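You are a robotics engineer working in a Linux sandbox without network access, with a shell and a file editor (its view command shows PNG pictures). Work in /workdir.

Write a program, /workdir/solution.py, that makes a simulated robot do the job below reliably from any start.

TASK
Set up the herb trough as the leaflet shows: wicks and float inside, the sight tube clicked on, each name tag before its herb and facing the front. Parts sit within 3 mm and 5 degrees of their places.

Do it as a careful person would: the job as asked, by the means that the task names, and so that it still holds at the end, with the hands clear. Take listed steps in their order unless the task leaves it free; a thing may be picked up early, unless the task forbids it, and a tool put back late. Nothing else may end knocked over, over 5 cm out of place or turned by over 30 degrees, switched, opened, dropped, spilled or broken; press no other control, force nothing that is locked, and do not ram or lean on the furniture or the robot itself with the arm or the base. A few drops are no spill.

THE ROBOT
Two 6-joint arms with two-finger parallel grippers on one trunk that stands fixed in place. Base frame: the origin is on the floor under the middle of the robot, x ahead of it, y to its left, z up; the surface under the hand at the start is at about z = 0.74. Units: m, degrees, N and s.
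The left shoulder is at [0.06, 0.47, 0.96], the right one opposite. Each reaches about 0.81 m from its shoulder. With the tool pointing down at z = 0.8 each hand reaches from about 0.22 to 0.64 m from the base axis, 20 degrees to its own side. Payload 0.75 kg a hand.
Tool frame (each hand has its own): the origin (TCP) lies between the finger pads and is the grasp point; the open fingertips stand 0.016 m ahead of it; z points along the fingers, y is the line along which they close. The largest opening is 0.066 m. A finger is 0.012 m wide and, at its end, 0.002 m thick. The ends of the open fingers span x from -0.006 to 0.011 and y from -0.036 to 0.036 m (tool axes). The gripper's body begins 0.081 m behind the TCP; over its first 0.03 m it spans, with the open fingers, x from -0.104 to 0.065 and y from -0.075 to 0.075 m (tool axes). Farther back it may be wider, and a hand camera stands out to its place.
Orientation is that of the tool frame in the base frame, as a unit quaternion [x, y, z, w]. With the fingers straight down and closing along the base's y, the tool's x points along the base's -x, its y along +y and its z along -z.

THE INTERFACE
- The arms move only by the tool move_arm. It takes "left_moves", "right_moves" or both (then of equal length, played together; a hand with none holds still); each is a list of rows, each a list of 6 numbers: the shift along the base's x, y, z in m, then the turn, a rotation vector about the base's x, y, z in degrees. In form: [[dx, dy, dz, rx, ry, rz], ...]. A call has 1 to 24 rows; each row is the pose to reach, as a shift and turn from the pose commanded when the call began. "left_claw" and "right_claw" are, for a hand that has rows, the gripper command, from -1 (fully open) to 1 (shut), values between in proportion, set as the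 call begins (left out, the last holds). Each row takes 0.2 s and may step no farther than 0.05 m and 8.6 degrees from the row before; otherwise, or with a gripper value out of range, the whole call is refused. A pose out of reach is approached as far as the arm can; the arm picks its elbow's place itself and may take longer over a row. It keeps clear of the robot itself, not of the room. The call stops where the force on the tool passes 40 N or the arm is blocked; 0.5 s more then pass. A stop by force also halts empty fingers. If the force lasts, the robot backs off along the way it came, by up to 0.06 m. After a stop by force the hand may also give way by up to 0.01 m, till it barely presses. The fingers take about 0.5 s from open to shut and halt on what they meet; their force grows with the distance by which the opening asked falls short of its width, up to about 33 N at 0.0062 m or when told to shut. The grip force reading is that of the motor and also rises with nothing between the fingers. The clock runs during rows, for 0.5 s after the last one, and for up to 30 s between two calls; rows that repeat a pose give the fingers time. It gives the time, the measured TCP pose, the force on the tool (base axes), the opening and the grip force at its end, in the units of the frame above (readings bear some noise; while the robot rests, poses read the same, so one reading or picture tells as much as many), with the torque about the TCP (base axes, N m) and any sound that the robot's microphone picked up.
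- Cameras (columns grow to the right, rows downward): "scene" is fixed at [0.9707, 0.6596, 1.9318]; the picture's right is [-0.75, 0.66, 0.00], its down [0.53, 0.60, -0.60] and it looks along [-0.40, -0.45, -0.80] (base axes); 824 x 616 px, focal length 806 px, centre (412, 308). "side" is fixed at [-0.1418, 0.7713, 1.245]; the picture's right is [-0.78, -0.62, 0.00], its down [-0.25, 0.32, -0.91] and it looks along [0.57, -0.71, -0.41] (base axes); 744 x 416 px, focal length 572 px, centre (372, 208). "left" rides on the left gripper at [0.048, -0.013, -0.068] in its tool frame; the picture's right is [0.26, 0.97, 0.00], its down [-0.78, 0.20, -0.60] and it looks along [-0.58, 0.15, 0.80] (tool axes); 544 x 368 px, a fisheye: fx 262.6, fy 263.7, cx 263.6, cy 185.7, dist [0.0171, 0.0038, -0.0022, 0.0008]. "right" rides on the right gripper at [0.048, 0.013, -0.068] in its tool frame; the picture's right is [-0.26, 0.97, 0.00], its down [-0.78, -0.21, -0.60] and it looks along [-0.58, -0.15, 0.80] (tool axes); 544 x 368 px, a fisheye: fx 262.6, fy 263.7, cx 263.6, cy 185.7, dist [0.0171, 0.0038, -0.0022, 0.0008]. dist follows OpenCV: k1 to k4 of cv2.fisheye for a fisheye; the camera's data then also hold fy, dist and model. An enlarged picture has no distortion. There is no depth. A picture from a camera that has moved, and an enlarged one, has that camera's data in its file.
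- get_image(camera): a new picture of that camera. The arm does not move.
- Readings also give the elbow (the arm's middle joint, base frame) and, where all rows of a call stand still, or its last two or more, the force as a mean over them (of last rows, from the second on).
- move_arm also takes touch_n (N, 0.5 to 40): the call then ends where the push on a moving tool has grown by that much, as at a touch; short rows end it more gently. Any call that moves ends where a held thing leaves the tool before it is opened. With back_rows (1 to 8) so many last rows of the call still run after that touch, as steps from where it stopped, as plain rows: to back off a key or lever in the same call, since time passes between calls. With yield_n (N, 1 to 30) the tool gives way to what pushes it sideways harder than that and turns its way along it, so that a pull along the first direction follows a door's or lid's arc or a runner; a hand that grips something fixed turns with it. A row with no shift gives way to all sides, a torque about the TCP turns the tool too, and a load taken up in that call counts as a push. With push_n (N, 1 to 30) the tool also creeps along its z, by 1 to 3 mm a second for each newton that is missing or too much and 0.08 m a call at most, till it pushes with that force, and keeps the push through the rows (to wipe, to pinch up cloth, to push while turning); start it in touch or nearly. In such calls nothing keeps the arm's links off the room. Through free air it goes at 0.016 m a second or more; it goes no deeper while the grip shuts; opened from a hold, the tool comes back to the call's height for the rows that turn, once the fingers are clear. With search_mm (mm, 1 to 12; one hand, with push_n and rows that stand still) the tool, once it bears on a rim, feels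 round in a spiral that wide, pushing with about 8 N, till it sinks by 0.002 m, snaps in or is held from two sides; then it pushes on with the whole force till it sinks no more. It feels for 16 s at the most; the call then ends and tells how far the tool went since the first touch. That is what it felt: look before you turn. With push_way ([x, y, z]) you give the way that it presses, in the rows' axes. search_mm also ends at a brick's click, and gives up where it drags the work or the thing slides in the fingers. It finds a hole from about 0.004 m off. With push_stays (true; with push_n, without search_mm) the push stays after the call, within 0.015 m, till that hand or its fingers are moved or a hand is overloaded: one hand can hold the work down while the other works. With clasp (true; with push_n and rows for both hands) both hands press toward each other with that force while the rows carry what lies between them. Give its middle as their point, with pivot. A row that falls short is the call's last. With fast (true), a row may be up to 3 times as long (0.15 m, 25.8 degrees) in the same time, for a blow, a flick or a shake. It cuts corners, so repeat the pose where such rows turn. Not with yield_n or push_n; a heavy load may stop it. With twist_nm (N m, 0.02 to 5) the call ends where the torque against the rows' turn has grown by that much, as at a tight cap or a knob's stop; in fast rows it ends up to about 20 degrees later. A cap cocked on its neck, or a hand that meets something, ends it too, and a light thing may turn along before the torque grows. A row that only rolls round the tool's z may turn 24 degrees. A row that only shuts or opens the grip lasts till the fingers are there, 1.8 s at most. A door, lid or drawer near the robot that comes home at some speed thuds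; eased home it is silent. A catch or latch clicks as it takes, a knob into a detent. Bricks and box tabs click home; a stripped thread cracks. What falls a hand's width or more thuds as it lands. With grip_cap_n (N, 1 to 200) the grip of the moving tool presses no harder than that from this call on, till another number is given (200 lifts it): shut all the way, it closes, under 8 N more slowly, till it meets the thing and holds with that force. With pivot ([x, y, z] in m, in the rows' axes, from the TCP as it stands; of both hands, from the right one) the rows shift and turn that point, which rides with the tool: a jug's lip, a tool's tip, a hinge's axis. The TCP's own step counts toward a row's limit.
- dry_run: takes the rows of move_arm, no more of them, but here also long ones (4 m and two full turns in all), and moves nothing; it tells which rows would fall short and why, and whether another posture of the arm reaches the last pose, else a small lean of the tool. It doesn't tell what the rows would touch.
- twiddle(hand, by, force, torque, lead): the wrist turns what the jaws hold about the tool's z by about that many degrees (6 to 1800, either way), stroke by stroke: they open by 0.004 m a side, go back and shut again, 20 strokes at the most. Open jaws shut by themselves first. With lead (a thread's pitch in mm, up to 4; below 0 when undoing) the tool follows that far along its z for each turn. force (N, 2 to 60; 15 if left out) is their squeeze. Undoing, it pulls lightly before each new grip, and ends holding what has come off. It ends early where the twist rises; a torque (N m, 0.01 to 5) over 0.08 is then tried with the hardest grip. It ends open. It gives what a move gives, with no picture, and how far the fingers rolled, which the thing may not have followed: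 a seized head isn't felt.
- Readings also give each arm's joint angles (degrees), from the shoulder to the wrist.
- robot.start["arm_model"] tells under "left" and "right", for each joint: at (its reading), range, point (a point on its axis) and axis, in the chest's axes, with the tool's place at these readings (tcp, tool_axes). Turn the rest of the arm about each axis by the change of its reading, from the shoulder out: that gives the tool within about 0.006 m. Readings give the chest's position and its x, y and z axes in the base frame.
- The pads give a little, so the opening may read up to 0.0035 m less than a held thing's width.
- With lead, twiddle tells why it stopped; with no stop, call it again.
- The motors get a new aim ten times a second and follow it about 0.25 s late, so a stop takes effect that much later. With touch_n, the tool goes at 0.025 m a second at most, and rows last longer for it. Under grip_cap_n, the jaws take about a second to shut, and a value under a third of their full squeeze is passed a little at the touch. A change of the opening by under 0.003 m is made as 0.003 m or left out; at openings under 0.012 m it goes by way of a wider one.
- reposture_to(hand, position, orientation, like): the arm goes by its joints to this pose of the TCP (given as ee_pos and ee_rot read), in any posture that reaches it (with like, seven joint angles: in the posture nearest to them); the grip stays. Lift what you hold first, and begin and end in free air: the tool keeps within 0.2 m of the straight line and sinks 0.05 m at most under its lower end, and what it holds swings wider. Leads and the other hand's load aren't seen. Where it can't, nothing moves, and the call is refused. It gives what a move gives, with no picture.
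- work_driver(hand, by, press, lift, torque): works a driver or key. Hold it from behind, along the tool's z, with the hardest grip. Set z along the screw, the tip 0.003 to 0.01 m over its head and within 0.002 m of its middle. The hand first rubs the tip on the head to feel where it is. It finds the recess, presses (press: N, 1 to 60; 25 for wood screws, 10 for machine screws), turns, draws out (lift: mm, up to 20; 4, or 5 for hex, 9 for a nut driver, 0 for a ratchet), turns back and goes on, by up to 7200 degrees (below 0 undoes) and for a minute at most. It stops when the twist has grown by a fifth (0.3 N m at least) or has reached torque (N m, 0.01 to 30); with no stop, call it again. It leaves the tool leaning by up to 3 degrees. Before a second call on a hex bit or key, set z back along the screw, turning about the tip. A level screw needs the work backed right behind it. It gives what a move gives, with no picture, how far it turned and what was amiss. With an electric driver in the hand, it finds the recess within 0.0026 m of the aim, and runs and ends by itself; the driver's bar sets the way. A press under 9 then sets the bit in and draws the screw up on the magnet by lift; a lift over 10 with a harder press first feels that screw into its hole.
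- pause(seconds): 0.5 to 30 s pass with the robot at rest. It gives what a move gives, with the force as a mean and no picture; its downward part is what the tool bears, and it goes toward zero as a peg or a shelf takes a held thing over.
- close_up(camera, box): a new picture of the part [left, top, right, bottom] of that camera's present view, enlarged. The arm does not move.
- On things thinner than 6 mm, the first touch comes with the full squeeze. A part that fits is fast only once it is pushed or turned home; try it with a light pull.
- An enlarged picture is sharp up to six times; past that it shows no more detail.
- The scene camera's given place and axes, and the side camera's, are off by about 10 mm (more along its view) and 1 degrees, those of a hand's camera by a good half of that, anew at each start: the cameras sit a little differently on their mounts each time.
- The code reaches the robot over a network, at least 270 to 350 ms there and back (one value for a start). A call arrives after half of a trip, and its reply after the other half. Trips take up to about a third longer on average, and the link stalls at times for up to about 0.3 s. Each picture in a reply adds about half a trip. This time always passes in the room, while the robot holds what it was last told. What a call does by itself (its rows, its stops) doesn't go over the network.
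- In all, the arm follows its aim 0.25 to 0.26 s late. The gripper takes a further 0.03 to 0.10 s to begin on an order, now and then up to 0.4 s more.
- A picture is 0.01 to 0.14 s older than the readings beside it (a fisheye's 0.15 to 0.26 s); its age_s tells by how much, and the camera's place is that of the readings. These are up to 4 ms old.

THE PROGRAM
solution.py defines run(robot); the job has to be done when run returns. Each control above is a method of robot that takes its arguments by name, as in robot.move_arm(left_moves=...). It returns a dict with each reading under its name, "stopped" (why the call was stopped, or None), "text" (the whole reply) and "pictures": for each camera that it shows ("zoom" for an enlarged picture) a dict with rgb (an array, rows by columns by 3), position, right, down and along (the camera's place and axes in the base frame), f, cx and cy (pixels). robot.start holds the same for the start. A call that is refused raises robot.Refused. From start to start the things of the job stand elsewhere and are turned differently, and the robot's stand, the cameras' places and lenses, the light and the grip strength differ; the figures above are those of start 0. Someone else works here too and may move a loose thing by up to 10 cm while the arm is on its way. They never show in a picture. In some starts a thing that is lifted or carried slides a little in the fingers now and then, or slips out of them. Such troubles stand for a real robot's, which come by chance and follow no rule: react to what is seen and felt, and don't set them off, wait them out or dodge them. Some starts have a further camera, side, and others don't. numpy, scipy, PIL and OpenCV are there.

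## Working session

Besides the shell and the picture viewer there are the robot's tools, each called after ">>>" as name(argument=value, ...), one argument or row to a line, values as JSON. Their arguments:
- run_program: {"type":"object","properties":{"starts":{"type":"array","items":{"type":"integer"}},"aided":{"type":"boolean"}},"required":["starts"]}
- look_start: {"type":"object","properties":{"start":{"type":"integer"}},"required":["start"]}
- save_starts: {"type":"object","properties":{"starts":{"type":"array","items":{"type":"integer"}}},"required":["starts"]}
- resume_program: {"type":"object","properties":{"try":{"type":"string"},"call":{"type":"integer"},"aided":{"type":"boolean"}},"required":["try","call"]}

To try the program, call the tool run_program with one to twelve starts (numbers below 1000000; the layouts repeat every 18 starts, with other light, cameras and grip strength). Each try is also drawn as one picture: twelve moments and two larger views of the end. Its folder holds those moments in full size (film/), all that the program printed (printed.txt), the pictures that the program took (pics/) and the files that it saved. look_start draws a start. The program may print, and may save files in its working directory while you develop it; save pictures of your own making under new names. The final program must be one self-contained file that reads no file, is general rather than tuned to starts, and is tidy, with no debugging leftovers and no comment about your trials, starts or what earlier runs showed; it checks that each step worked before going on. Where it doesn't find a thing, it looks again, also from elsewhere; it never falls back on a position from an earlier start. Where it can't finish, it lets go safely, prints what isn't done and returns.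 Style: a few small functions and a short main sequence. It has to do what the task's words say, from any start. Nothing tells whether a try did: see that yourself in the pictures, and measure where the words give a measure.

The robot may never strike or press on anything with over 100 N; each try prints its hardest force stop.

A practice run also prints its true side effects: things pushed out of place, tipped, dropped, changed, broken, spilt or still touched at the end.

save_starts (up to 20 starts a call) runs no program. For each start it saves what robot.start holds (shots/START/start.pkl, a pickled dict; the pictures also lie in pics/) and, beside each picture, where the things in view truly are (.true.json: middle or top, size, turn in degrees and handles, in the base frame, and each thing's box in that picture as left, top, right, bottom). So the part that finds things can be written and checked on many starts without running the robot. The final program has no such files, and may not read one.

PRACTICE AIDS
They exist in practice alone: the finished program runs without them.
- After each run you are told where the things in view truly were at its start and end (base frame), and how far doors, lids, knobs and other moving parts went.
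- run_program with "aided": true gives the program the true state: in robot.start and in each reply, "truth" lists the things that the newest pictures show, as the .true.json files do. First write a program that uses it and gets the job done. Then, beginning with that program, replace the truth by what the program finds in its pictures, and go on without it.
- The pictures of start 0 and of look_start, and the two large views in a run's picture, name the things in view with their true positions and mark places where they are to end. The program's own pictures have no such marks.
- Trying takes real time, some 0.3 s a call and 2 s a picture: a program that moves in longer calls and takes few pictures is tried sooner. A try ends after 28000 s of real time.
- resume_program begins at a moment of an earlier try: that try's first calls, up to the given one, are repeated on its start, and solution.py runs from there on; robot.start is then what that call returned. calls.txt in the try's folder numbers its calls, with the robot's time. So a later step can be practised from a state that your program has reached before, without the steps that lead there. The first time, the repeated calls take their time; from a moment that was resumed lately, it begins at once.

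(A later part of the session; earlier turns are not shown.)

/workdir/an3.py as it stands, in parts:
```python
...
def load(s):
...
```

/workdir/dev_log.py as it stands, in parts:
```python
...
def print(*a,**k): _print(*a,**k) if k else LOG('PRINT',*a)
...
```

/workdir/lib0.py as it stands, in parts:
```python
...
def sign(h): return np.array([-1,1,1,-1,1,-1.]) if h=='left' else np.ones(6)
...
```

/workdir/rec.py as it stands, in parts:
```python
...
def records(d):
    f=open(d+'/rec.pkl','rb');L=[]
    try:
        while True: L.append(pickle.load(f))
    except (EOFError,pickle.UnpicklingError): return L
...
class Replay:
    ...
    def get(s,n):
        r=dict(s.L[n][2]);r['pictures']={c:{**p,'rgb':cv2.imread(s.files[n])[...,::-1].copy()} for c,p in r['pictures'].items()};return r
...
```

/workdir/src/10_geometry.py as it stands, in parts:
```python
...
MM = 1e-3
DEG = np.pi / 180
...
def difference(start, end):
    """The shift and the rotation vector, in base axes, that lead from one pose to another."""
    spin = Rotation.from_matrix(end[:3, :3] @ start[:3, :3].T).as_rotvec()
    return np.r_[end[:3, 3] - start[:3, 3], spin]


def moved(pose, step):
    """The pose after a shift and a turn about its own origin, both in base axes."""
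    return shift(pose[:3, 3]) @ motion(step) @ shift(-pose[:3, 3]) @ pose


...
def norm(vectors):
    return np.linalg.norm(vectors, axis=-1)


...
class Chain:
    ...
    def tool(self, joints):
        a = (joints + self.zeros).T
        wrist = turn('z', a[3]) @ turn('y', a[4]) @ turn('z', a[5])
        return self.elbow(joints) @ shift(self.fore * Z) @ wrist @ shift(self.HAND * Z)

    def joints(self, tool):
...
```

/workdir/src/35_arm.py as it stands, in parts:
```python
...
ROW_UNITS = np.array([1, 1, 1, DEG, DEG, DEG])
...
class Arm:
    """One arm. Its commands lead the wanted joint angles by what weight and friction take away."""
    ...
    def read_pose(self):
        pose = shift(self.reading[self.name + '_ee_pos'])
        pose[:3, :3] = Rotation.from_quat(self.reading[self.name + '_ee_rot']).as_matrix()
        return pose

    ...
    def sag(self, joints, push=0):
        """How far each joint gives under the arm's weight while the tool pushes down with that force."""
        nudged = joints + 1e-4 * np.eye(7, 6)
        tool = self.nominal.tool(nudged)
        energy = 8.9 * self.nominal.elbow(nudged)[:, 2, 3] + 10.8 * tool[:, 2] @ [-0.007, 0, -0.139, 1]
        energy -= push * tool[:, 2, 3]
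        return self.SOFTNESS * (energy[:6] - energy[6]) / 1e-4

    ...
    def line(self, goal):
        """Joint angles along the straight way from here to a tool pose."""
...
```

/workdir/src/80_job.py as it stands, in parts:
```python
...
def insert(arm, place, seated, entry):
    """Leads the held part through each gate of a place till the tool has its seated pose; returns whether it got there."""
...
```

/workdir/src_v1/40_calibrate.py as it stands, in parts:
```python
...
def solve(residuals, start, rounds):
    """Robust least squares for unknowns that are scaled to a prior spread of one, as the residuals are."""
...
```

View /tmp/m.png

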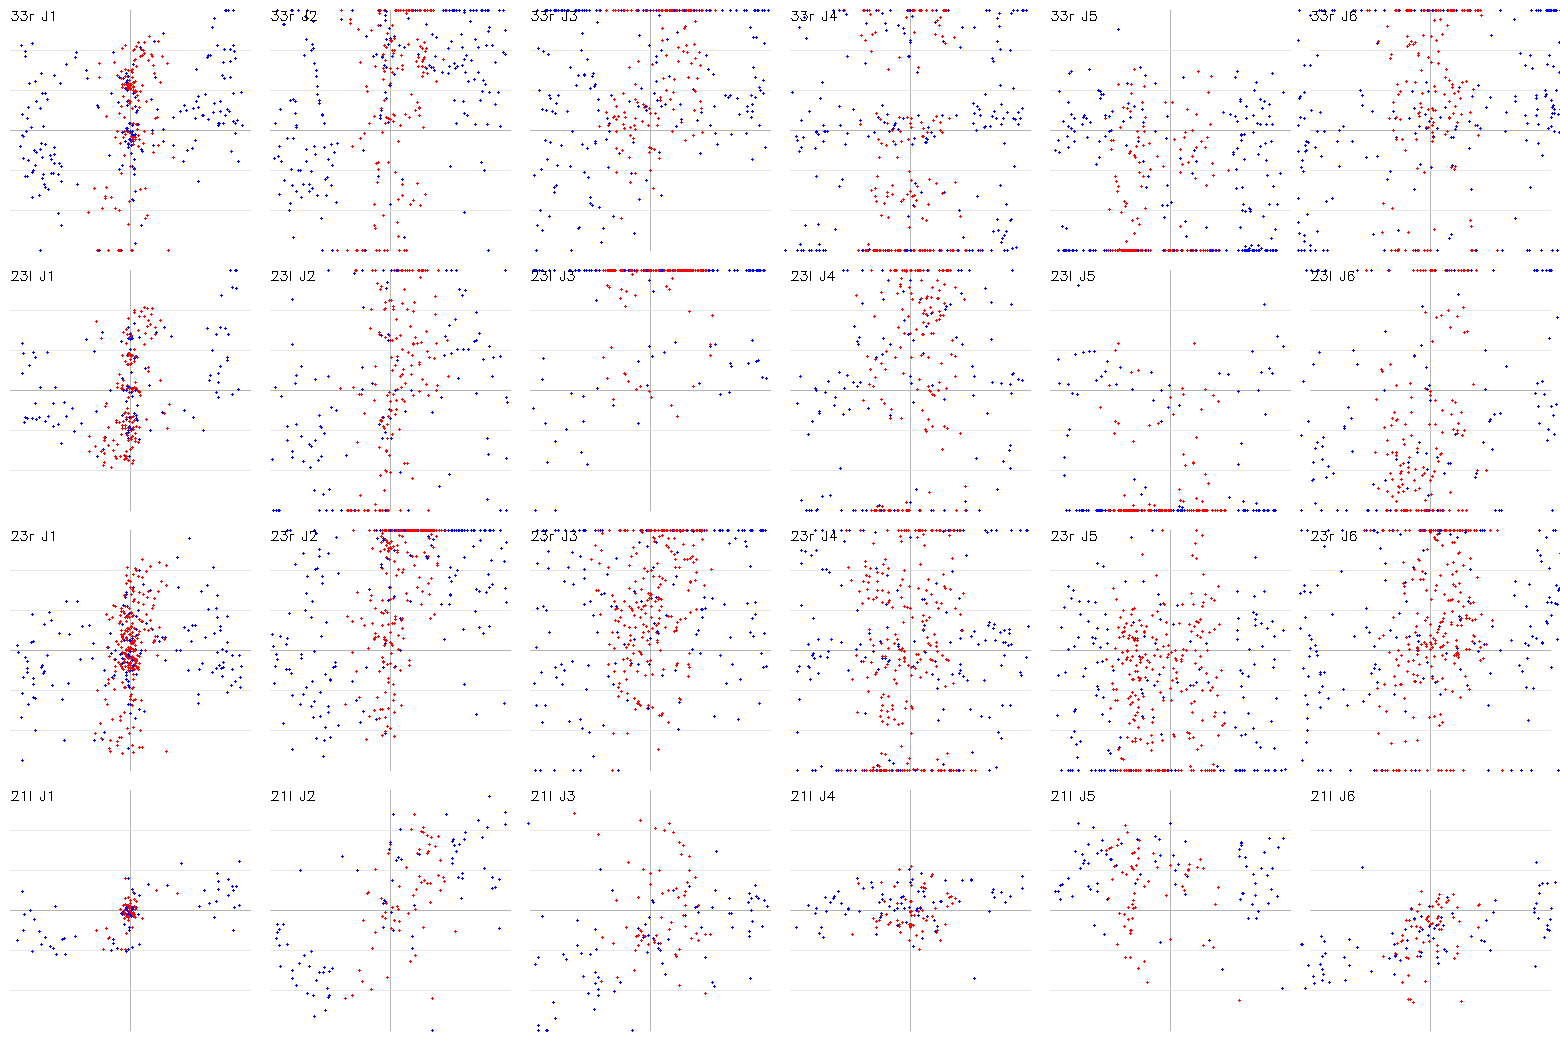

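```bash
cd /workdir; cat > /tmp/p2.py <<'E'
import sys;sys.path.insert(0,'/workdir')
from lagdata import *
np.set_printoptions(suppress=True,linewidth=200)
D=pickle.load(open('/tmp/lag.pkl','rb'))
for s,side in [('33','right'),('23','left'),('23','right'),('21','left'),('35','left'),('35','right'),('29','left')]:
    d='runs/015_start'+s;L=records(d)
    class R: start=L[0][2]
    a=Arm(R,side);seg=[];print(s,side)
    def out():
        if seg: print('    seg',len(seg),(np.median(seg,0)/[MM,MM,MM,DEG,DEG,DEG]).round(1))
    for r in D[d][side]:
        if r['stop']:
            out();seg=[];t=L[r['n']][2];print('  ',r['n'],L[r['n']][1].get('push_n'),[l[-150:] for l in t['text'].split('\n') if 'stopped' in l or 'first touch' in l or 'reach' in l])
        else: seg.append(difference(a.nominal.tool(r['q']+r['sag']),a.nominal.tool(r['c'])))
    out()
E
python3 /tmp/p2.py | cut -c1-260
```

```text
33 right
    seg 90 [ 0.4 -0.  -3.2 -0.1  0.2 -0.1]
   354 24 ['the right tool went since the first touch: [0.0014, 0.0007, -0.0028]', 'stopped in row 3 (right hand): it sank and bears again, or is held from two sides; the commanded pose is now the measured one']
    seg 261 [ -4.3  -2.1 -13.1  -0.3   0.2  -0.5]
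23 left
    seg 38 [-0.5  0.1 -0.1  0.1  0.3  0.2]
   134 6 ['the left tool went since the first touch: [-0.001, 0.0009, -0.0107]', 'stopped in row 3 (left hand): it sank and bears again, or is held from two sides; the commanded pose is now the measured one']
    seg 101 [ -5.8   4.7 -21.9   0.8  -0.4   0.3]
   290 None ['stopped in row 1 (left hand): the held thing left the tool; the commanded pose is now the measured one']
    seg 36 [-3.   1.7 -5.8 -0.2  0.2 -0.7]
   334 6 ['the left tool went since the first touch: [-0.0037, 0.0014, -0.0065]', 'stopped in row 3 (left hand): it sank and bears again, or is held from two sides; the commanded pose is now the measured one']
    seg 91 [ -6.8   4.4 -19.3  -1.2  -0.6  -0.9]
23 right
    seg 98 [ 1.4 -0.5 -0.6 -0.1  0.1 -0.3]
   396 24 ['the right tool went since the first touch: [-0.0001, 0.0025, -0.0076]', 'stopped in row 3 (right hand): it sank and bears again, or is held from two sides; the commanded pose is now the measured one']
    seg 305 [ -4.3  -3.4 -18.6  -1.1   0.9   0. ]
21 left
    seg 141 [-0.3 -0.3 -0.6  0.2  0.2  0.2]
35 left
    seg 85 [-0.3  0.6 -1.6  0.1  0.2  0.4]
   187 6 ['the left tool went since the first touch: [0.006, 0.0007, -0.0023]']
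   188 6 ['the left tool went since the first touch: [0.0, 0.0029, -0.0074]', 'stopped in row 3 (left hand): it sank and bears again, or is held from two sides; the commanded pose is now the measured one']
    seg 26 [ -5.1   4.3 -16.   -0.8  -1.2  -0.2]
   220 None ['left hand out of reach, approached as far as the arm can: row 1 (row 1: the arm is stretched; short by 0.005 m and 0.0 degrees)']
    seg 165 [ -3.5   1.4 -17.7   1.4   1.7   0.5]
35 right
    seg 16 [-0.4 -0.1  1.1 -0.  -0.1 -0.1]
   61 None ['stopped in row 17 (right hand): the arm was blocked (hand on something outside); the commanded pose is now the measured one']
    seg 83 [ 0.3  2.2 -3.8  0.  -0.1  1.4]
   401 24 ['the right tool went since the first touch: [-0.0015, -0.0023, -0.0085]', 'stopped in row 3 (right hand): it sank and bears again, or is held from two sides; the commanded pose is now the measured one']
    seg 4 [-1.3 -1.3 -5.4 -0.2  0.2  0.2]
   407 None ['right hand out of reach, approached as far as the arm can: row 2 (row 2: the arm is stretched; short by 0.005 m and 3.0 degrees)']
    seg 227 [  0.4   0.9 -13.2   0.    0.7  -0.8]
29 left
    seg 33 [-0.   0.2  0.4  0.1  0.3  0.3]
   135 6 ['the left tool went since the first touch: [0.001, -0.0009, -0.0102]', 'stopped in row 3 (left hand): it sank and bears again, or is held from two sides; the commanded pose is now the measured one']
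    seg 92 [ -3.7   5.2 -18.1   1.4   1.2   0. ]
```

```bash
cd /workdir; cat > /tmp/p3.py <<'E'
import sys;sys.path.insert(0,'/workdir')
from lagdata import *
np.set_printoptions(suppress=True,linewidth=200,precision=3)
D=pickle.load(open('/tmp/lag.pkl','rb'));ALL=[]
def tau(a,q,r):
    T=a.nominal.tool(q+1e-4*np.eye(7,6));J=np.array([difference(T[6],t) for t in T[:6]])/1e-4
    return -J@np.r_[r[a.name+'_contact_force'],r[a.name+'_moment']]
for d in D:
  L=records(d)
  class R: start=L[0][2]
  for side in D[d]:
    a=Arm(R,side);E=[];T=[];first=True
    for r in D[d][side]:
        r['tau']=tau(a,r['q'],L[r['n']][2]);first&=not r['stop'];r['first']=first
        if first: E.append((r['c']-r['sag']-r['q'])/DEG);T.append(r['tau'])
    E,T=np.array(E),np.array(T)
    if len(E)<50: continue
    P=np.array([np.polyfit(T[:,j],E[:,j],1) for j in range(6)]);res=E-T*P[:,0]-P[:,1]
    print(d[-2:],side[0],len(E),'k',P[:,0],'b',P[:,1].round(2),'res',res.std(0).round(2))
pickle.dump(D,open('/tmp/lag.pkl','wb'))
E
python3 /tmp/p3.py | cut -c1-260
```

```text
19 r 70 k [ 0.163  0.109  0.193 -0.146  0.003  3.922] b [-0.17 -0.2   0.5   0.06  0.04 -0.31] res [0.34 0.64 0.67 0.2  0.38 0.32]
20 l 192 k [ 0.067  0.291  0.155 -0.189  0.062  2.722] b [ 0.05  0.14 -0.25  0.02  0.42 -0.11] res [0.2  0.54 0.43 0.21 0.35 0.29]
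20 r 94 k [-0.008  0.211  0.182 -0.064  0.01   3.052] b [-0.04  0.38 -0.28  0.03  0.35  0.09] res [0.2  0.55 0.4  0.21 0.28 0.29]
21 l 141 k [0.204 0.216 0.152 0.29  0.029 3.427] b [-0.04  0.07 -0.22  0.04  0.34 -0.31] res [0.23 0.6  0.53 0.23 0.45 0.28]
21 r 90 k [0.089 0.183 0.16  0.115 0.015 3.387] b [ 0.03  0.09 -0.07 -0.16  0.14  0.15] res [0.22 0.58 0.48 0.22 0.35 0.29]
23 r 98 k [-0.008  0.285  0.154 -0.176  0.004  3.377] b [-0.15  0.3  -0.33 -0.01  0.21  0.08] res [0.22 0.6  0.57 0.19 0.36 0.29]
24 l 201 k [0.096 0.104 0.137 0.21  0.036 2.106] b [ 0.04  0.11 -0.32  0.01  0.39 -0.3 ] res [0.23 0.67 0.54 0.29 0.38 0.37]
24 r 199 k [0.061 0.155 0.156 0.095 0.012 2.727] b [-0.11  0.2  -0.19  0.04  0.19  0.14] res [0.24 0.6  0.47 0.26 0.33 0.34]
27 r 63 k [0.113 0.241 0.112 0.234 0.117 3.695] b [ 0.06  0.4  -0.46 -0.09  0.38  0.27] res [0.19 0.64 0.44 0.34 0.37 0.38]
28 r 207 k [-0.004  0.058  0.157  0.167  0.039  3.536] b [ 0.11  0.02 -0.02  0.01  0.26  0.39] res [0.21 0.67 0.58 0.23 0.4  0.33]
29 r 51 k [ 0.037  0.231  0.208 -0.014  0.024  3.848] b [ 0.08  0.21  0.13  0.02 -0.02  0.14] res [0.18 0.51 0.32 0.21 0.24 0.29]
31 l 55 k [0.112 0.25  0.186 0.243 0.026 3.774] b [-0.02  0.23 -0.22  0.08  0.36 -0.35] res [0.24 0.53 0.41 0.24 0.4  0.31]
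31 r 90 k [ 0.117  0.259  0.176 -0.151  0.03   4.235] b [-0.04  0.12  0.07  0.14  0.1   0.11] res [0.22 0.67 0.43 0.23 0.28 0.29]
32 l 139 k [0.049 0.192 0.102 0.473 0.116 2.385] b [-0.03  0.06 -0.22  0.17  0.38 -0.62] res [0.22 0.64 0.51 0.45 0.41 0.49]
32 r 280 k [-0.005  0.094  0.18   0.128  0.013  3.433] b [-0.01  0.04 -0.11  0.01  0.14  0.1 ] res [0.23 0.69 0.49 0.24 0.33 0.33]
33 l 139 k [ 0.074  0.288  0.149 -0.013  0.038  3.311] b [-0.02  0.17 -0.12 -0.03  0.23 -0.24] res [0.2  0.53 0.37 0.18 0.3  0.28]
33 r 90 k [ 0.057  0.174  0.201  0.041 -0.014  2.681] b [-0.06  0.36 -0.18  0.05  0.1   0.05] res [0.25 0.64 0.44 0.23 0.36 0.27]
35 l 85 k [-0.02   0.242  0.19   0.316  0.076  3.303] b [-0.    0.2  -0.15  0.09  0.07 -0.44] res [0.23 0.65 0.46 0.28 0.51 0.31]
```

```bash
cd /workdir; cat > /tmp/p4.py <<'E'
import sys;sys.path.insert(0,'/workdir')
from lagdata import *
from scipy.optimize import least_squares
np.set_printoptions(suppress=True,linewidth=200,precision=1)
D=pickle.load(open('/tmp/lag.pkl','rb'));U=np.array([MM]*3+[DEG]*3)
B=np.array([0,.15,-.2,0,.3,0])*DEG
for d in D:
  L=records(d)
  class R: start=L[0][2]
  for side in D[d]:
    a=Arm(R,side);S=D[d][side]
    for i,r in enumerate(S):
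        if not r['stop']: continue
        seg=list(itertools.takewhile(lambda x:not x['stop'],S[i+1:]));seg=[x for x in seg if abs(x['q']-x['q0'])[1:3].min()>1*DEG]
        if len(seg)<1: continue
        def way(x):
            cs=np.r_[[x['c0']],x['cs']];w=np.zeros(6)
            for j in range(6):
                dd=cs[-1,j]-cs[::-1,j];k=np.flatnonzero(abs(dd)>1.5*a.FRICTION[j]);w[j]=np.sign(dd[k[0]]) if len(k) else 0
            return w
        off=np.median([difference(a.nominal.tool(x['c']),a.nominal.tool(x['q']+x['sag']+B+way(x)*a.FRICTION)) for x in seg],0)
        t=L[r['n']][2];k=L[r['n']][1]
        print(d[-2:],side[0],r['n'],k.get('push_n'),(t['stopped'] or ('reach' if 'reach' in t['text'] else 'none'))[-22:],len(seg),'off',off/U,'sag',(difference(a.nominal.tool(r['q']),a.nominal.tool(r['q']+r['sag']))/U)[:3],'pre',(difference(a.nominal.tool(r['q0']),a.nominal.tool(r['c0']))/U)[:3],'F',np.array(r['F']))
E
python3 /tmp/p4.py | cut -c1-260
```

```text
19 l 90 6 s now the measured one 5 off [ 3.9 -5.4 19.5 -0.6 -1.6 -0.1] sag [ 4.8 -5.7 22.3] pre [ 2.9 -3.4  6.8] F [-1.7  1.8  1.9]
19 l 125 6 none 30 off [-5.1 -3.6  5.2  0.2 -0.2 -0.1] sag [ 4.7 -5.8 18.7] pre [ -4.4   2.3 -17. ] F [ 2.7 -2.4  1.7]
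19 r 351 24 none 35 off [-6.4  4.  -4.5 -0.6  0.6  0.3] sag [ 4.  3. 14.] pre [0. 0. 0.] F [-3.8 -3.4  9.4]
20 r 317 24 s now the measured one 42 off [ 3.4  3.  14.2  0.3 -0.9  0.1] sag [ 4.5  3.1 17.6] pre [0. 0. 0.] F [6.4 4.4 2.1]
21 r 282 24 s now the measured one 28 off [ 1.9  1.9 11.3  0.9 -0.6  0.1] sag [ 3.9  3.1 13.8] pre [ 0.5 -1.1 -2.4] F [-2.3 -0.9 -0.7]
23 l 134 6 s now the measured one 22 off [ 4.8 -4.4 17.6 -0.6 -0.4 -0.3] sag [ 5.7 -4.7 21.8] pre [ 2.7 -1.9  6.3] F [ 3.9 -2.9  1.7]
23 l 290 None s now the measured one 6 off [ 2.4 -1.3  5.9  0.1 -0.   0.5] sag [ 4.  -1.7  8.1] pre [ 1.9  0.9 -4.5] F [-1.1 -0.2  0.8]
23 l 334 6 s now the measured one 22 off [ 6.4 -3.5 16.9  1.4  1.   1. ] sag [ 4.1 -4.2 19.7] pre [-2.7 -0.6 -2.7] F [-0.6 -0.1  1. ]
23 r 396 24 s now the measured one 63 off [ 3.8  2.6 16.1  0.8 -0.7 -0.1] sag [ 4.2  3.2 19.3] pre [ 2.8 -1.2  0.6] F [-2.1 -0.7  1.5]
27 l 119 6 s now the measured one 5 off [ 4.9 -5.6 20.7 -0.7 -0.9 -0.2] sag [ 5.6 -5.2 21.9] pre [ 3.1 -2.7 10.1] F [ 2.5 -1.7  1.5]
27 l 153 6 s now the measured one 11 off [ 4.8 -5.  16.3 -1.  -1.5  0.1] sag [ 5.4 -4.7 18.9] pre [ -1.5   3.7 -12.9] F [-4.6  4.5  0.9]
27 l 236 None s now the measured one 10 off [ 2.9 -0.9 12.9 -0.1  1.   0.5] sag [ 3.8 -2.5 16. ] pre [2.5 0.2 2.1] F [-1.1  0.9 -0.3]
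27 l 265 None s now the measured one 12 off [ 2.4 -1.1 10.7  0.5  0.4  0.8] sag [ 2.5 -1.5 13. ] pre [ 4.8 -4.5 11.3] F [ 2.  -2.1  0.6]
27 l 324 None s now the measured one 66 off [ 2.7 -2.1 16.9 -0.7 -1.1  0.4] sag [ 3.6 -3.4 20. ] pre [0. 0. 0.] F [ 3.4 -3.4  0.9]
27 r 208 6 s now the measured one 14 off [ 5.5  4.4 14.9 -0.6 -1.1  0. ] sag [ 5.2  3.4 19.2] pre [1.9 1.2 0. ] F [1.  0.3 2.3]
27 r 384 None reach 40 off [-1.8  2.7 12.   1.1 -0.9 -0.2] sag [-0.1 -0.8 17.4] pre [-3.7 -5.5  6.6] F [-3.2 -5.5 -1.6]
28 l 108 6 s now the measured one 115 off [ 3.8 -4.6 17.7 -0.  -0.6 -0. ] sag [ 5.2 -5.5 20.1] pre [ 1.2 -3.1  6.7] F [ 2.5 -1.8  2.2]
28 l 664 None reach 1 off [ 0.7 -0.9 12.1 -0.5  1.2 -0. ] sag [ 1.5 -1.8 18.2] pre [-1.4  2.2 -5.7] F [-5.4  6.1  0.3]
29 l 135 6 s now the measured one 18 off [ 2.9 -4.7 15.7 -1.  -1.   0.3] sag [ 4.7 -5.6 19.2] pre [ 4.  -3.4 10.6] F [-0.7 -0.2  0.9]
29 r 110 6 s now the measured one 10 off [ 4.   4.6 15.9  0.3 -0.7 -0.1] sag [ 5.1  5.1 18.6] pre [ 0.4  1.3 -0. ] F [-2.7 -2.7  1.2]
29 r 209 6 none 3 off [ 3.  -8.7  7.  -0.2  0.1 -0.6] sag [ 4.4  2.5 14.3] pre [0. 0. 0.] F [8.7 7.4 7.9]
29 r 225 6 s now the measured one 8 off [ 3.3  2.9 11.   1.  -0.8  0.1] sag [ 4.9  3.  14.1] pre [ -7.9   5.5 -20.7] F [2.1 0.  3.3]
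29 r 328 24 s now the measured one 24 off [ 2.4  2.  12.2  0.4  0.4  0.3] sag [ 4.2  2.5 14.5] pre [ -3.3  -1.7 -13.9] F [5.2 3.1 3.3]
29 r 508 6 s now the measured one 5 off [ 2.6  3.4 16.2 -0.7 -0.2 -0.8] sag [ 2.8  4.8 19.9] pre [ 0.  -1.7 -9.6] F [ 3.6 10.8  1. ]
29 r 547 6 s now the measured one 9 off [ 3.5  4.1 13.7  1.2 -0.7 -0.1] sag [ 3.8  4.1 17.3] pre [ -1.9  -4.  -17. ] F [-2.6 -3.6  2.2]
31 l 147 6 s now the measured one 43 off [ 4.9 -4.1 18.5  0.8 -1.6 -0.2] sag [ 5.8 -4.5 22.3] pre [ 3.3 -1.8  7.1] F [-2.4  2.3  2.5]
31 r 364 24 s now the measured one 3 off [ 2.2  2.4 13.5  0.8  1.5 -0. ] sag [ 4.4  3.1 18.3] pre [-0.1  0.2  1.5] F [0.4 0.8 0.5]
31 r 386 None s now the measured one 12 off [ 2.7  1.6  9.7 -1.  -0.3 -0.2] sag [ 3.4  2.4 11.2] pre [5.3 1.6 3.9] F [3.  1.7 0.2]
31 r 429 None reach 23 off [ 0.2 -0.8 11.8  0.9 -0.4  0.3] sag [ 0.5  0.5 16.2] pre [ 2.5  2.8 13.3] F [-3.5 -5.6  0.3]
33 l 292 6 s now the measured one 25 off [ 3.6 -4.4 14.9 -1.2 -0.7  0.2] sag [ 4.  -4.6 17. ] pre [ 1.  -3.1  5.9] F [ 1.4 -3.1  2.2]
33 r 354 24 s now the measured one 86 off [ 3.9  1.8 12.6  0.5  0.3  0.5] sag [ 3.7  2.8 14.7] pre [2.8 0.8 1.9] F [2.5 2.6 1.8]
35 l 188 6 s now the measured one 6 off [ 4.4 -5.1 16.4  0.9  1.   0.3] sag [ 5.3 -4.8 18.2] pre [0. 0. 0.] F [-4.2  3.6  2.6]
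35 l 220 None reach 37 off [ 2.3 -1.  13.4 -1.  -1.3 -0.3] sag [ 1.8 -1.2 21.6] pre [-1.6  3.   4.7] F [-6.2  5.  -0.1]
35 r 61 None s now the measured one 22 off [-1.2 -2.8  3.  -0.5  0.3 -1.4] sag [0.2 0.5 3.5] pre [-1.9  0.2  4.7] F [ 0.3  5.8 -0.5]
35 r 401 24 s now the measured one 2 off [ 2.9  3.2 12.3  0.4  0.4 -0.4] sag [ 4.   3.5 16.5] pre [ 0.3  2.2 -2.4] F [-2.2 -1.7  0.6]
35 r 407 None reach 37 off [-0.6 -1.6 11.5 -0.6 -0.4  0.6] sag [-1.5 -0.1 14.8] pre [-3.1 -5.  -2.8] F [-3.8 -0.2 -0.1]
```

```bash
cd /workdir; cat > /tmp/p.py <<'E'
import pickle,numpy as np,cv2,re
D=pickle.load(open('/tmp/lag.pkl','rb'));DEG=np.pi/180
sel=[('20','left'),('24','right'),('32','right'),('33','left')]
M=np.full((len(sel)*260,6*260,3),255,np.uint8)
for i,(s,side) in enumerate(sel):
    R=[r for r in D['runs/015_start'+s][side] if r['first']]
    for j in range(6):
        o=np.array([j*260+130,i*260+130]);cv2.line(M,tuple(o-[120,0]),tuple(o+[120,0]),(180,)*3);cv2.line(M,tuple(o-[0,120]),tuple(o+[0,120]),(180,)*3)
        for t in(-1,-.5,.5,1): cv2.line(M,tuple(o+[-120,int(t*80)]),tuple(o+[120,int(t*80)]),(230,)*3)
        for r in R:
            dq=(r['q']-r['q0'])[j]/DEG;e=(r['c']-r['sag']-r['q'])[j]/DEG
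            x=np.arcsinh(dq/0.1)*16;col=(0,0,255) if r['rows']<=2 else (255,0,0)
            cv2.circle(M,tuple((o+[x,-np.clip(e,-1.5,1.5)*80]).astype(int)),1,col,-1)
        cv2.putText(M,f'{s}{side[0]} J{j+1}',tuple(o-[120,110]),0,0.45,(0,0,0))
cv2.imwrite('/tmp/m.png',M)
A={True:[],False:[]}
for d in D:
    F={r['n']:r['first'] for s in D[d] for r in D[d][s]};last=0
    for l in open(d+'/log.txt'):
        m=re.match(r'#(\d+) \S+ +(\w+) ?\(?([-\d. ]*)',l)
        if not m: continue
        n=int(m[1])
        if m[2]=='at': A[F[n]].append([n-last,*np.abs(np.array(m[3].split(),float))])
        last=n
for k in A: print(k,len(A[k]),np.percentile(A[k],[50,90,100],axis=0).round(1).tolist())
E
python3 /tmp/p.py
```

```text
True 96 [[5.0, 0.4, 0.4, 0.5], [7.0, 1.0, 1.1, 1.0], [10.0, 2.4, 2.0, 8.9]]
False 101 [[10.0, 0.9, 0.8, 0.9], [13.0, 2.6, 2.1, 3.0], [13.0, 7.9, 7.8, 18.3]]
```

View /tmp/m.png

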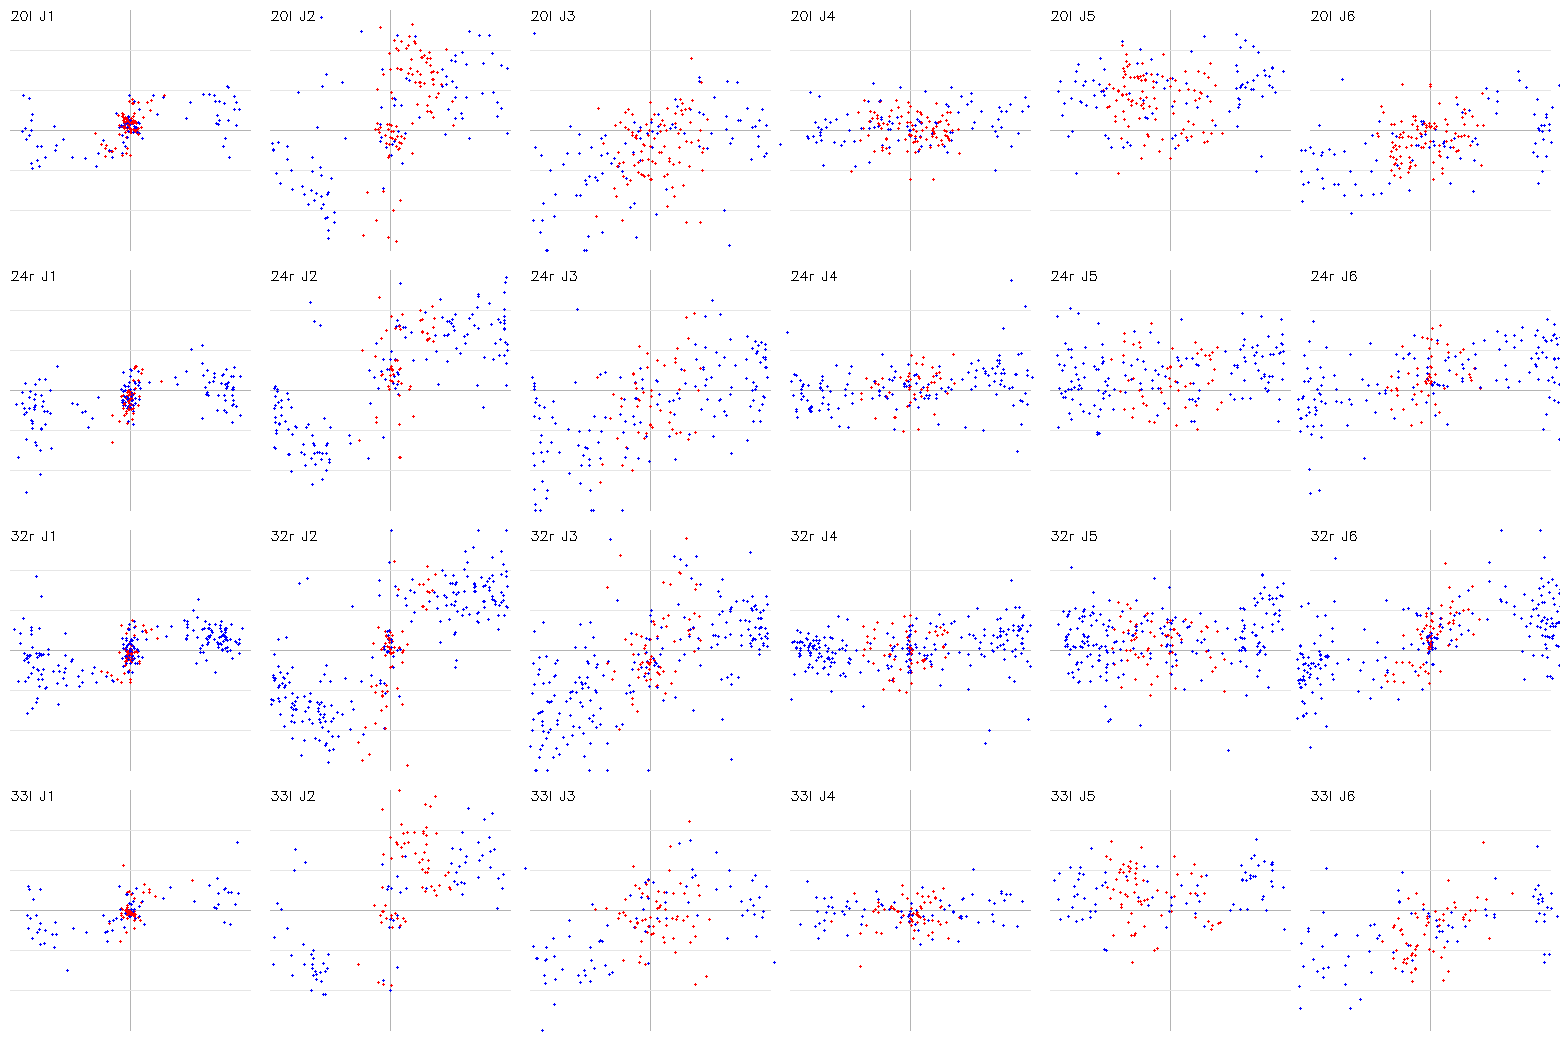

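```bash
cd /workdir; cat > /tmp/p5.py <<'E'
import sys,re;sys.path.insert(0,'/workdir')
from lagdata import *
np.set_printoptions(suppress=True,linewidth=200,precision=2)
RUNS=[]
for d in sorted(glob.glob('runs/015_*')):
    if d[-2:] in('24','32'): continue
    skip=set();last=0
    for l in open(d+'/log.txt'):
        m=re.match(r'#(\d+) \S+ +(\w+)',l)
        if not m: continue
        n=int(m[1])
        if m[2]=='down': skip|=set(range(last+1,n+1))
        if m[2]=='grip': skip|={n,n+1}
        last=n
    RUNS.append((records(d),skip))
def sim(k,leak,reach,gain=.45,B=0):
    E=[]
    for L,skip in RUNS:
        class R: start=L[0][2]
        for side in('left','right'):
            a=Arm(R,side);since=99;kind=0
            for n,(nm,kw,r) in enumerate(L):
                if nm!='move_arm' or side+'_moves' not in kw: continue
                q0=a.joints;a.reading=r;q=a.joints;rows=np.array(kw[side+'_moves'])*ROW_UNITS
                if r['stopped'] or 'search_mm' in kw or reach and 'out of reach' in r['text']:
                    a.command=a.read_pose();a.command[:3,3]=a.nominal.tool(q+k*a.sag(q,8*('search_mm' in kw and not r['stopped'])))[:3,3];since=0;kind=1 if r['stopped'] else 2 if 'search_mm' in kw else 3;continue
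                cs=a.nominal.joints(np.array([a.command]+[moved(a.command,x) for x in rows[-6:]]));a.command=moved(a.command,rows[-1])
                if 'out of reach' in r['text']: since=0;kind=3;continue
                if n in skip or abs(q-q0).max()<.1*DEG: continue
                way=np.sign(q-q0)*(abs(q-q0)>.15*DEG)
                if len(rows)>6: dd=cs[-1]-cs[-3];way=np.sign(dd)*(abs(dd)>1*DEG)
                e=(cs[-1]-a.sag(q)-B*np.array([0,.15,-.2,0,.3,0])*DEG-np.where(way>0,a.lead[1],a.lead[0])-q)*(way!=0)
                since+=1;E.append([since,kind,norm(difference(a.nominal.tool(q),a.nominal.tool(q+e))[:3])/MM])
                a.lead+=gain*np.clip(e,-DEG,DEG)*[way<0,way>0]
                half=np.clip((a.lead[1]-a.lead[0])/2,.5*a.FRICTION,1.3*a.FRICTION+.1*DEG);m=a.lead.mean(0)
                a.lead=(1-leak)*m+[-half,half];a.command=a.nominal.tool(cs[-1]-leak*m)
    E=np.array(E);f=lambda m:np.r_[E[m,2].mean(),np.percentile(E[m,2],90)]
    print(k,leak,reach,gain,B,*[f(m) for m in(E[:,1]==0,E[:,1]==1,E[:,1]==2,E[:,1]==3,(E[:,0]<3)&(E[:,1]==1),(E[:,0]<3)&(E[:,1]==3))],flush=True)
for A in eval(sys.argv[1]): sim(*A)
E
export OPENBLAS_NUM_THREADS=1; python3 /tmp/p5.py "[(0,0,1),(.85,0,1),(.85,0,0),(1,0,1)]" & python3 /tmp/p5.py "[(.85,.05,1),(.85,.2,1),(.85,.05,1,.45,1),(.85,.05,1,.3,1)]"; wait
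```

```text
0 0 1 0.45 0 [1.8  4.08] [ 5.87 13.6 ] [4.63 9.28] [ 5.39 11.72] [ 5.76 11.89] [1.99 8.85]
0.85 0.05 1 0.45 0 [1.71 3.95] [3.1  7.32] [2.84 6.03] [3.   5.72] [ 9.69 18.98] [0.94 3.48]
0.85 0 1 0.45 0 [1.8  4.08] [ 5.12 11.72] [4.2  8.69] [ 6.01 12.3 ] [ 9.49 18.08] [0.92 3.57]
0.85 0.2 1 0.45 0 [1.74 3.96] [2.69 6.3 ] [2.57 5.87] [2.51 4.99] [ 9.62 18.66] [0.8 2.3]
0.85 0 0 0.45 0 [1.8  4.08] [ 5.12 11.72] [4.2  8.69] [126.29 262.14] [ 9.49 18.08] [17.63 34.33]
0.85 0.05 1 0.45 1 [1.77 4.  ] [3.18 7.68] [2.82 5.96] [3.1  6.09] [ 9.36 18.45] [0.9  3.28]
1 0 1 0.45 0 [1.8  4.08] [ 5.41 12.33] [4.24 8.68] [ 6.36 13.08] [11.32 22.77] [0.9  3.29]
0.85 0.05 1 0.3 1 [1.75 3.91] [3.53 8.22] [3.06 6.37] [3.3  6.62] [ 9.43 18.57] [0.77 2.54]
```

```bash
cd /workdir; cat > /tmp/p6.py <<'E'
import sys;sys.path.insert(0,'/workdir')
from lagdata import *
np.set_printoptions(suppress=True,linewidth=200,precision=1)
D=pickle.load(open('/tmp/lag.pkl','rb'));U=np.array([MM]*3+[DEG]*3)
d='runs/015_start'+sys.argv[1];side=sys.argv[2];L=records(d)
class R: start=L[0][2]
a=Arm(R,side)
for r in D[d][side]:
    if int(sys.argv[3])<=r['n']<int(sys.argv[4]) and (r['rows']>2 or r['n']<int(sys.argv[3])+8):
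        T=a.nominal.tool
        print(r['n'],r['rows'],'S'*r['stop'],'mv',(difference(T(r['q0']),T(r['q']))/U)[:3],'off',difference(T(r['c']),T(r['q']+r['sag']))/U,'sagz %.0f'%(difference(T(r['q']),T(r['q']+r['sag']))[2]/MM),'dq',(r['q']+r['sag']-r['c'])/DEG)
E
python3 /tmp/p6.py 33 right 351 420
```

```text
351 2  mv [-0.8  0.4 -3.2] off [ 1.3 -1.5 -4.3 -0.3  0.  -0.1] sagz 15 dq [-0.1  0.4  0.1 -0.2 -0.3 -0.1]
352 2  mv [-0.   0.1 -2.2] off [ 1.1  1.4  9.5  0.6 -1.  -0. ] sagz 15 dq [ 0.1 -1.1  0.1 -0.1 -0.2  0.1]
353 2  mv [-0.3  0.4 -1.1] off [ 0.7  1.8 12.7  0.6 -0.8  0.1] sagz 15 dq [ 0.1 -1.1 -0.5 -0.   0.6  0.1]
354 3 S mv [ 1.6  1.  -8.8] off [ 3.7  2.8 14.7  1.1 -1.5 -0. ] sagz 15 dq [ 0.  -1.3 -0.5  0.   0.  -0. ]
355 2  mv [1.1 0.5 3.7] off [-0.4  0.2  2.9  0.   0.   0.1] sagz 15 dq [ 0.  -0.2 -0.2  0.   0.4  0. ]
356 4  mv [1.6 1.6 0.6] off [ 1.2  1.8  3.6  0.5 -0.4 -0. ] sagz 15 dq [ 0.  -0.2 -0.2  0.2 -0.2 -0. ]
357 5  mv [ 3.5  3.4 52.9] off [ 0.8  3.4  3.8  0.6 -0.5  0.2] sagz 15 dq [ 0.2 -0.1 -0.6  0.2 -0.1 -0.1]
359 18  mv [ -11.8 -183.1  -65.1] off [ 5.8  8.1 18.2 -0.1 -1.6  1.8] sagz 11 dq [ 1.  -1.2 -1.8 -1.1  1.4 -0.8]
364 5  mv [  0.    0.1 -25.4] off [ 5.6  6.  19.  -0.3 -1.5  1.5] sagz 11 dq [ 0.9 -1.6 -1.2 -1.2  1.6 -0.6]
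369 4  mv [-0.   0.5  0.2] off [ 1.5 -0.6  9.6 -1.3 -0.5  0.8] sagz 11 dq [ 0.4 -0.7 -0.4 -1.3  1.3 -0.1]
370 5  mv [ 3.4  2.1 34.5] off [ 0.5  0.3  3.7 -1.3  0.1  0.8] sagz 11 dq [ 0.5  0.2 -0.7 -1.1  1.2 -0.2]
372 24  mv [ -7.5 235.5  96.4] off [ 3.9 -2.1 14.7  1.5 -0.7 -0. ] sagz 16 dq [-0.7 -1.4 -0.2  0.7 -0.  -0.8]
373 11  mv [  6.4 162.9 -47.1] off [ 4.8 -0.6 16.6  1.2  0.5  0.8] sagz 23 dq [-0.9 -0.6 -1.8  2.8  1.7 -2.7]
377 3  mv [ -0.8   1.6 -13.5] off [ 8.2  1.8 24.2  2.1 -0.   0.9] sagz 23 dq [-1.1 -0.7 -2.6  3.1  1.6 -3.1]
395 4  mv [-1.   0.9  0.3] off [3.9 0.9 8.3 1.1 0.6 1.1] sagz 22 dq [-0.8 -0.1 -1.1  3.4  0.7 -3.6]
396 7  mv [ 0.8  3.6 61.4] off [-1.6  3.4 -1.9  0.1  1.1  1.6] sagz 23 dq [-0.3  1.1 -1.9  2.7  1.5 -2.8]
398 15  mv [ 100.8 -164.   -67.2] off [ 3.8  5.6 24.5  2.2 -1.   0.9] sagz 20 dq [-0.3 -1.8 -0.9  1.6  0.3 -1.7]
400 5  mv [  1.7   1.6 -24.3] off [ 6.4  2.5 22.5  2.5 -0.9  0.5] sagz 20 dq [-0.7 -2.  -0.1  1.9 -0.4 -1.8]
405 4  mv [ 2.5 -1.   0.2] off [ 3.9  4.1 19.8  1.9 -0.9  0.9] sagz 20 dq [-0.3 -1.8 -0.   1.5 -0.3 -1.7]
406 5  mv [ 0.2  2.1 30.5] off [ 0.1  0.9 -1.5  0.7  0.9  0.8] sagz 20 dq [-0.4  0.4 -0.6  1.8  0.2 -1.8]
408 14  mv [-103.6   76.9   49.8] off [ 5.8 -0.6 17.5  0.8  0.8  0.4] sagz 19 dq [-0.9  0.3 -3.8  1.3  3.6 -0.9]
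```

```bash
cd /workdir; sed -i 's|^                a.lead+=gain|                if len(sys.argv)>2 and since<4 and kind==1: print(side,n,since,way,e/DEG,a.lead[:,1:3].ravel()/DEG,"%.1f"%E[-1][2])\n&|' /tmp/p5.py; python3 /tmp/p5.py "[(.85,0,1)]" v | head -24
```

```text
left 91 1 [-0. -0. -1.  1.  1. -1.] [ 0.    0.   -2.86  1.41  2.89 -1.42] [-0.7  -0.69  0.72  0.05] 14.4
left 92 2 [-0. -0. -1. -1. -0.  0.] [ 0.    0.   -2.2   2.16  0.   -0.  ] [-0.7  -1.14  0.72  0.05] 17.0
left 93 3 [-0. -0. -0.  0.  1. -0.] [ 0.    0.   -0.    0.    3.43 -0.  ] [-0.7  -1.52  0.72 -0.02] 12.0
right 318 1 [ 0. -0. -1. -0.  1. -0.] [ 0.    0.   -2.7   0.    2.53 -0.  ] [-0.48 -0.58  0.54  0.44] 14.4
right 319 2 [-0. -0. -1.  1.  1. -0.] [ 0.    0.   -1.85 -0.08  1.83  0.  ] [-0.48 -1.03  0.54  0.44] 9.7
right 320 3 [ 0. -1. -1.  0.  1. -1.] [ 0.    1.05 -1.92  0.    2.16 -0.34] [-0.48 -1.27  0.54  0.23] 1.2
right 283 1 [ 0. -0. -0. -0.  0.  0.] [ 0.  0. -0.  0.  0.  0.] [-0.66 -0.8   0.67  0.47] 0.0
right 284 2 [ 0. -1. -0. -1. -0.  0.] [ 0.    1.04 -0.    0.24  0.    0.  ] [-0.66 -0.8   0.67  0.47] 9.5
right 285 3 [-0. -1. -1. -1.  1. -0.] [ 0.    0.88 -2.08  0.22  2.34  0.  ] [-0.21 -0.8   0.67  0.47] 2.9
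left 135 1 [ 0.  0. -1.  0.  1. -1.] [ 0.    0.   -4.12  0.    3.47 -1.18] [-0.66 -0.23  0.67  0.27] 23.6
left 136 2 [-0. -0. -0. -1. -0. -0.] [ 0.    0.   -0.    1.56  0.   -0.  ] [-0.66 -0.68  0.67  0.27] 3.9
left 137 3 [-0. -0. -1.  0.  1. -0.] [ 0.    0.   -4.58  0.    3.45 -0.  ] [-0.66 -0.68  0.67  0.27] 26.4
left 291 1 [ 0. -0.  1.  1. -1. -1.] [ 0.    0.   -1.05 -0.02  0.73  0.98] [-0.59 -0.51  0.4   0.44] 6.1
left 293 2 [ 0. -1.  1. -1.  1.  1.] [ 0.    0.46 -1.11 -0.16  0.58  1.07] [-0.59 -0.51  0.4  -0.01] 4.2
left 294 3 [0. 0. 0. 0. 0. 0.] [ 0.  0. -0. -0.  0.  0.] [-0.39 -0.74  0.4  -0.24] 0.0
left 335 1 [ 0. -1.  1.  1. -1. -1.] [ 0.    1.45 -3.43 -1.05  3.66  2.06] [-1.28 -0.42  0.27  0.41] 1.3
left 336 2 [ 0. -1.  0. -1. -0. -0.] [ 0.    1.26 -0.   -0.51  0.    0.  ] [-0.83 -0.48  0.27  0.02] 15.0
left 337 3 [ 0. -0. -0. -0.  1.  0.] [ 0.    0.   -0.    0.    3.02  0.  ] [-0.38 -0.48  0.27  0.02] 10.5
right 397 1 [-0. -1. -1.  0.  1. -1.] [ 0.    0.8  -1.86  0.    2.17 -0.44] [ 0.06 -1.06  1.22 -0.43] 1.4
right 398 2 [-0. -0. -1.  1. -0. -1.] [ 0.    0.   -1.    0.35  0.   -0.04] [ 0.42 -1.51  1.22 -0.43] 7.6
right 399 3 [-0. -1. -1.  1.  1. -1.] [ 0.    0.32 -2.01  0.13  2.6  -0.44] [ 0.42 -1.94  1.22 -0.44] 6.3
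left 120 1 [-0.  0. -1.  0.  1.  0.] [ 0.    0.   -3.61 -0.    3.63  0.  ] [-0.43 -0.51  0.56  0.16] 19.0
left 121 2 [-0. -0. -1.  0.  0. -1.] [ 0.    0.   -2.82 -0.    0.    1.32] [-0.43 -0.96  0.56  0.16] 23.3
left 122 3 [ 0. -0. -1. -0.  1.  0.] [ 0.    0.   -2.58 -0.    2.76  0.  ] [-0.43 -1.37  0.56  0.13] 13.2Traceback (most recent call last):
  File "/tmp/p5.py", line 40, in <module>
    for A in eval(sys.argv[1]): sim(*A)
                                ~~~^^^^
  File "/tmp/p5.py", line 39, in sim
    print(k,leak,reach,gain,B,*[f(m) for m in(E[:,1]==0,E[:,1]==1,E[:,1]==2,E[:,1]==3,(E[:,0]<3)&(E[:,1]==1),(E[:,0]<3)&(E[:,1]==3))],flush=True)
    ~~~~~^^^^^^^^^^^^^^^^^^^^^^^^^^^^^^^^^^^^^^^^^^^^^^^^^^^^^^^^^^^^^^^^^^^^^^^^^^^^^^^^^^^^^^^^^^^^^^^^^^^^^^^^^^^^^^^^^^^^^^^^^^^^^^^^^^^^^^^^
BrokenPipeError: [Errno 32] Broken pipe
Exception ignored on flushing sys.stdout:
BrokenPipeError: [Errno 32] Broken pipe
```

```bash
cd /workdir; python3 - <<'E'
s=open('/tmp/p5.py').read();s=s[:s.index('def sim')]+'''
U=np.array([MM]*3+[DEG]*3)
def sim(k,kal,sm=.2,noise=.12,sc=(2.5,.4),sh=.02,qc=.02,rev=1):
    E=[];C=[]
    for L,skip in RUNS:
        class R: start=L[0][2]
        for side in('left','right'):
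            a=Arm(R,side);since=99;kind=0;F=a.FRICTION;m=np.zeros(6);h=F.copy();SC=np.repeat(sc,3)*U
            P=np.diag(np.r_[SC,[sm*DEG]*6,.25*F]**2)
            for n,(nm,kw,r) in enumerate(L):
                if nm!='move_arm' or side+'_moves' not in kw: continue
                q0=a.joints;a.reading=r;q=a.joints;rows=np.array(kw[side+'_moves'])*ROW_UNITS
                if r['stopped'] or 'search_mm' in kw or 'out of reach' in r['text']:
                    kind=1 if r['stopped'] else 2 if 'search_mm' in kw else 3
                    a.command=a.nominal.tool(q+k*a.sag(q,8*(kind==2)));since=0;P[:6]=0;P[:,:6]=0;P[:6,:6]=np.diag(SC*(2.5 if kind==2 else 1))**2;tot=np.zeros(6);continue
                cs=a.nominal.joints(np.array([a.command]+[moved(a.command,x) for x in rows[-6:]]));a.command=moved(a.command,rows[-1])
                if n in skip or abs(q-q0).max()<.1*DEG: continue
                way=np.sign(q-q0)*(abs(q-q0)>.15*DEG)
                if len(rows)>6: dd=cs[-1]-cs[-3];way=np.sign(dd)*(abs(dd)>1*DEG)
                e=cs[-1]-a.sag(q)-m-way*h-q
                ex=np.where(way!=0,e,e-np.clip(e,-1.2*h,1.2*h))
                since+=1;E.append([since,kind,norm(difference(a.nominal.tool(q),a.nominal.tool(q+ex))[:3])/MM])
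                if not kal:
                    lead=m+np.array([-h,h])+.45*np.clip(e,-DEG,DEG)*[way<0,way>0]
                    h=np.clip((lead[1]-lead[0])/2,.5*F,1.3*F+.1*DEG);m=lead.mean(0);continue
                keep=np.r_[np.ones(6),[np.exp(-abs(q-q0).max()/(40*DEG)-qc)]*6,np.ones(6)]
                if rev: m=m*keep[6]
                P=P*(np.outer(keep,keep) if rev else 1)+np.diag((1-keep**2)*(sm*DEG)**2+np.r_[np.zeros(12),sh*F]**2)
                Ji=(a.nominal.joints(np.array([moved(a.command,1e-5*s) for s in np.eye(6)]))-cs[-1]).T/1e-5
                H=np.c_[-Ji,np.eye(6),np.diag(way)]
                S=H@P@H.T+np.diag(noise*DEG+(way==0)*F)**2
                x=P@H.T@np.linalg.solve(S,e);P=P-P@H.T@np.linalg.solve(S,H@P)
                x*=min(1,4/np.sqrt(e@np.linalg.solve(S,e)))
                a.command=moved(a.command,x[:6]);m=m+x[6:12];h=h+x[12:]
            C.append(h/DEG)
    E=np.array(E);f=lambda m:np.r_[E[m,2].mean(),np.percentile(E[m,2],90)].round(2)
    print(k,kal,sm,noise,sc,sh,qc,rev,*[f(m) for m in(E[:,1]==0,E[:,1]==1,E[:,1]==2,E[:,1]==3,(E[:,0]<3)&(E[:,1]==1),(E[:,0]<3)&(E[:,1]==2))],np.mean(C,0),flush=True)
for A in eval(sys.argv[1]): sim(*A)
'''
open('t_kal.py','w').write(s)
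E
export OPENBLAS_NUM_THREADS=1; python3 t_kal.py "[(0,0),(.85,0),(1,0)]" & python3 t_kal.py "[(.85,1),(1,1),(.85,1,.3),(.85,1,.2,.2)]"; wait
```

```text
0 0 0.2 0.12 (2.5, 0.4) 0.02 0.02 1 [2.2 4.3] [ 6.71 13.02] [4.91 9.42] [ 5.99 11.29] [ 5.76 10.27] [10.2  13.94] [0.24 0.72 0.36 0.11 0.14 0.21]
0.85 1 0.2 0.12 (2.5, 0.4) 0.02 0.02 1 [2.32 4.4 ] [2.29 4.5 ] [2.52 5.13] [1.97 3.68] [3.72 7.3 ] [ 8.77 16.71] [0.2  0.72 0.3  0.05 0.   0.2 ]
0.85 0 0.2 0.12 (2.5, 0.4) 0.02 0.02 1 [2.2 4.3] [2.47 4.87] [4.94 9.9 ] [2.36 4.68] [3.25 6.38] [11.78 18.92] [0.26 0.75 0.39 0.14 0.12 0.25]
1 1 0.2 0.12 (2.5, 0.4) 0.02 0.02 1 [2.32 4.4 ] [2.31 4.34] [2.51 4.98] [2.03 3.85] [ 5.04 10.13] [ 8.79 16.91] [0.2  0.72 0.3  0.05 0.   0.2 ]
1 0 0.2 0.12 (2.5, 0.4) 0.02 0.02 1 [2.2 4.3] [2.85 5.69] [ 5.04 10.09] [2.73 5.19] [4.58 8.29] [12.63 19.23] [0.25 0.76 0.43 0.15 0.14 0.27]
0.85 1 0.3 0.12 (2.5, 0.4) 0.02 0.02 1 [2.48 4.78] [2.41 4.63] [2.56 5.66] [2.12 4.01] [4.05 7.81] [ 9.21 17.32] [ 0.19  0.71  0.29  0.04 -0.    0.19]
0.85 1 0.2 0.2 (2.5, 0.4) 0.02 0.02 1 [2.19 4.15] [2.17 4.06] [2.38 4.91] [1.91 3.65] [3.36 6.54] [ 8.35 16.11] [0.2  0.71 0.31 0.06 0.02 0.21]
```

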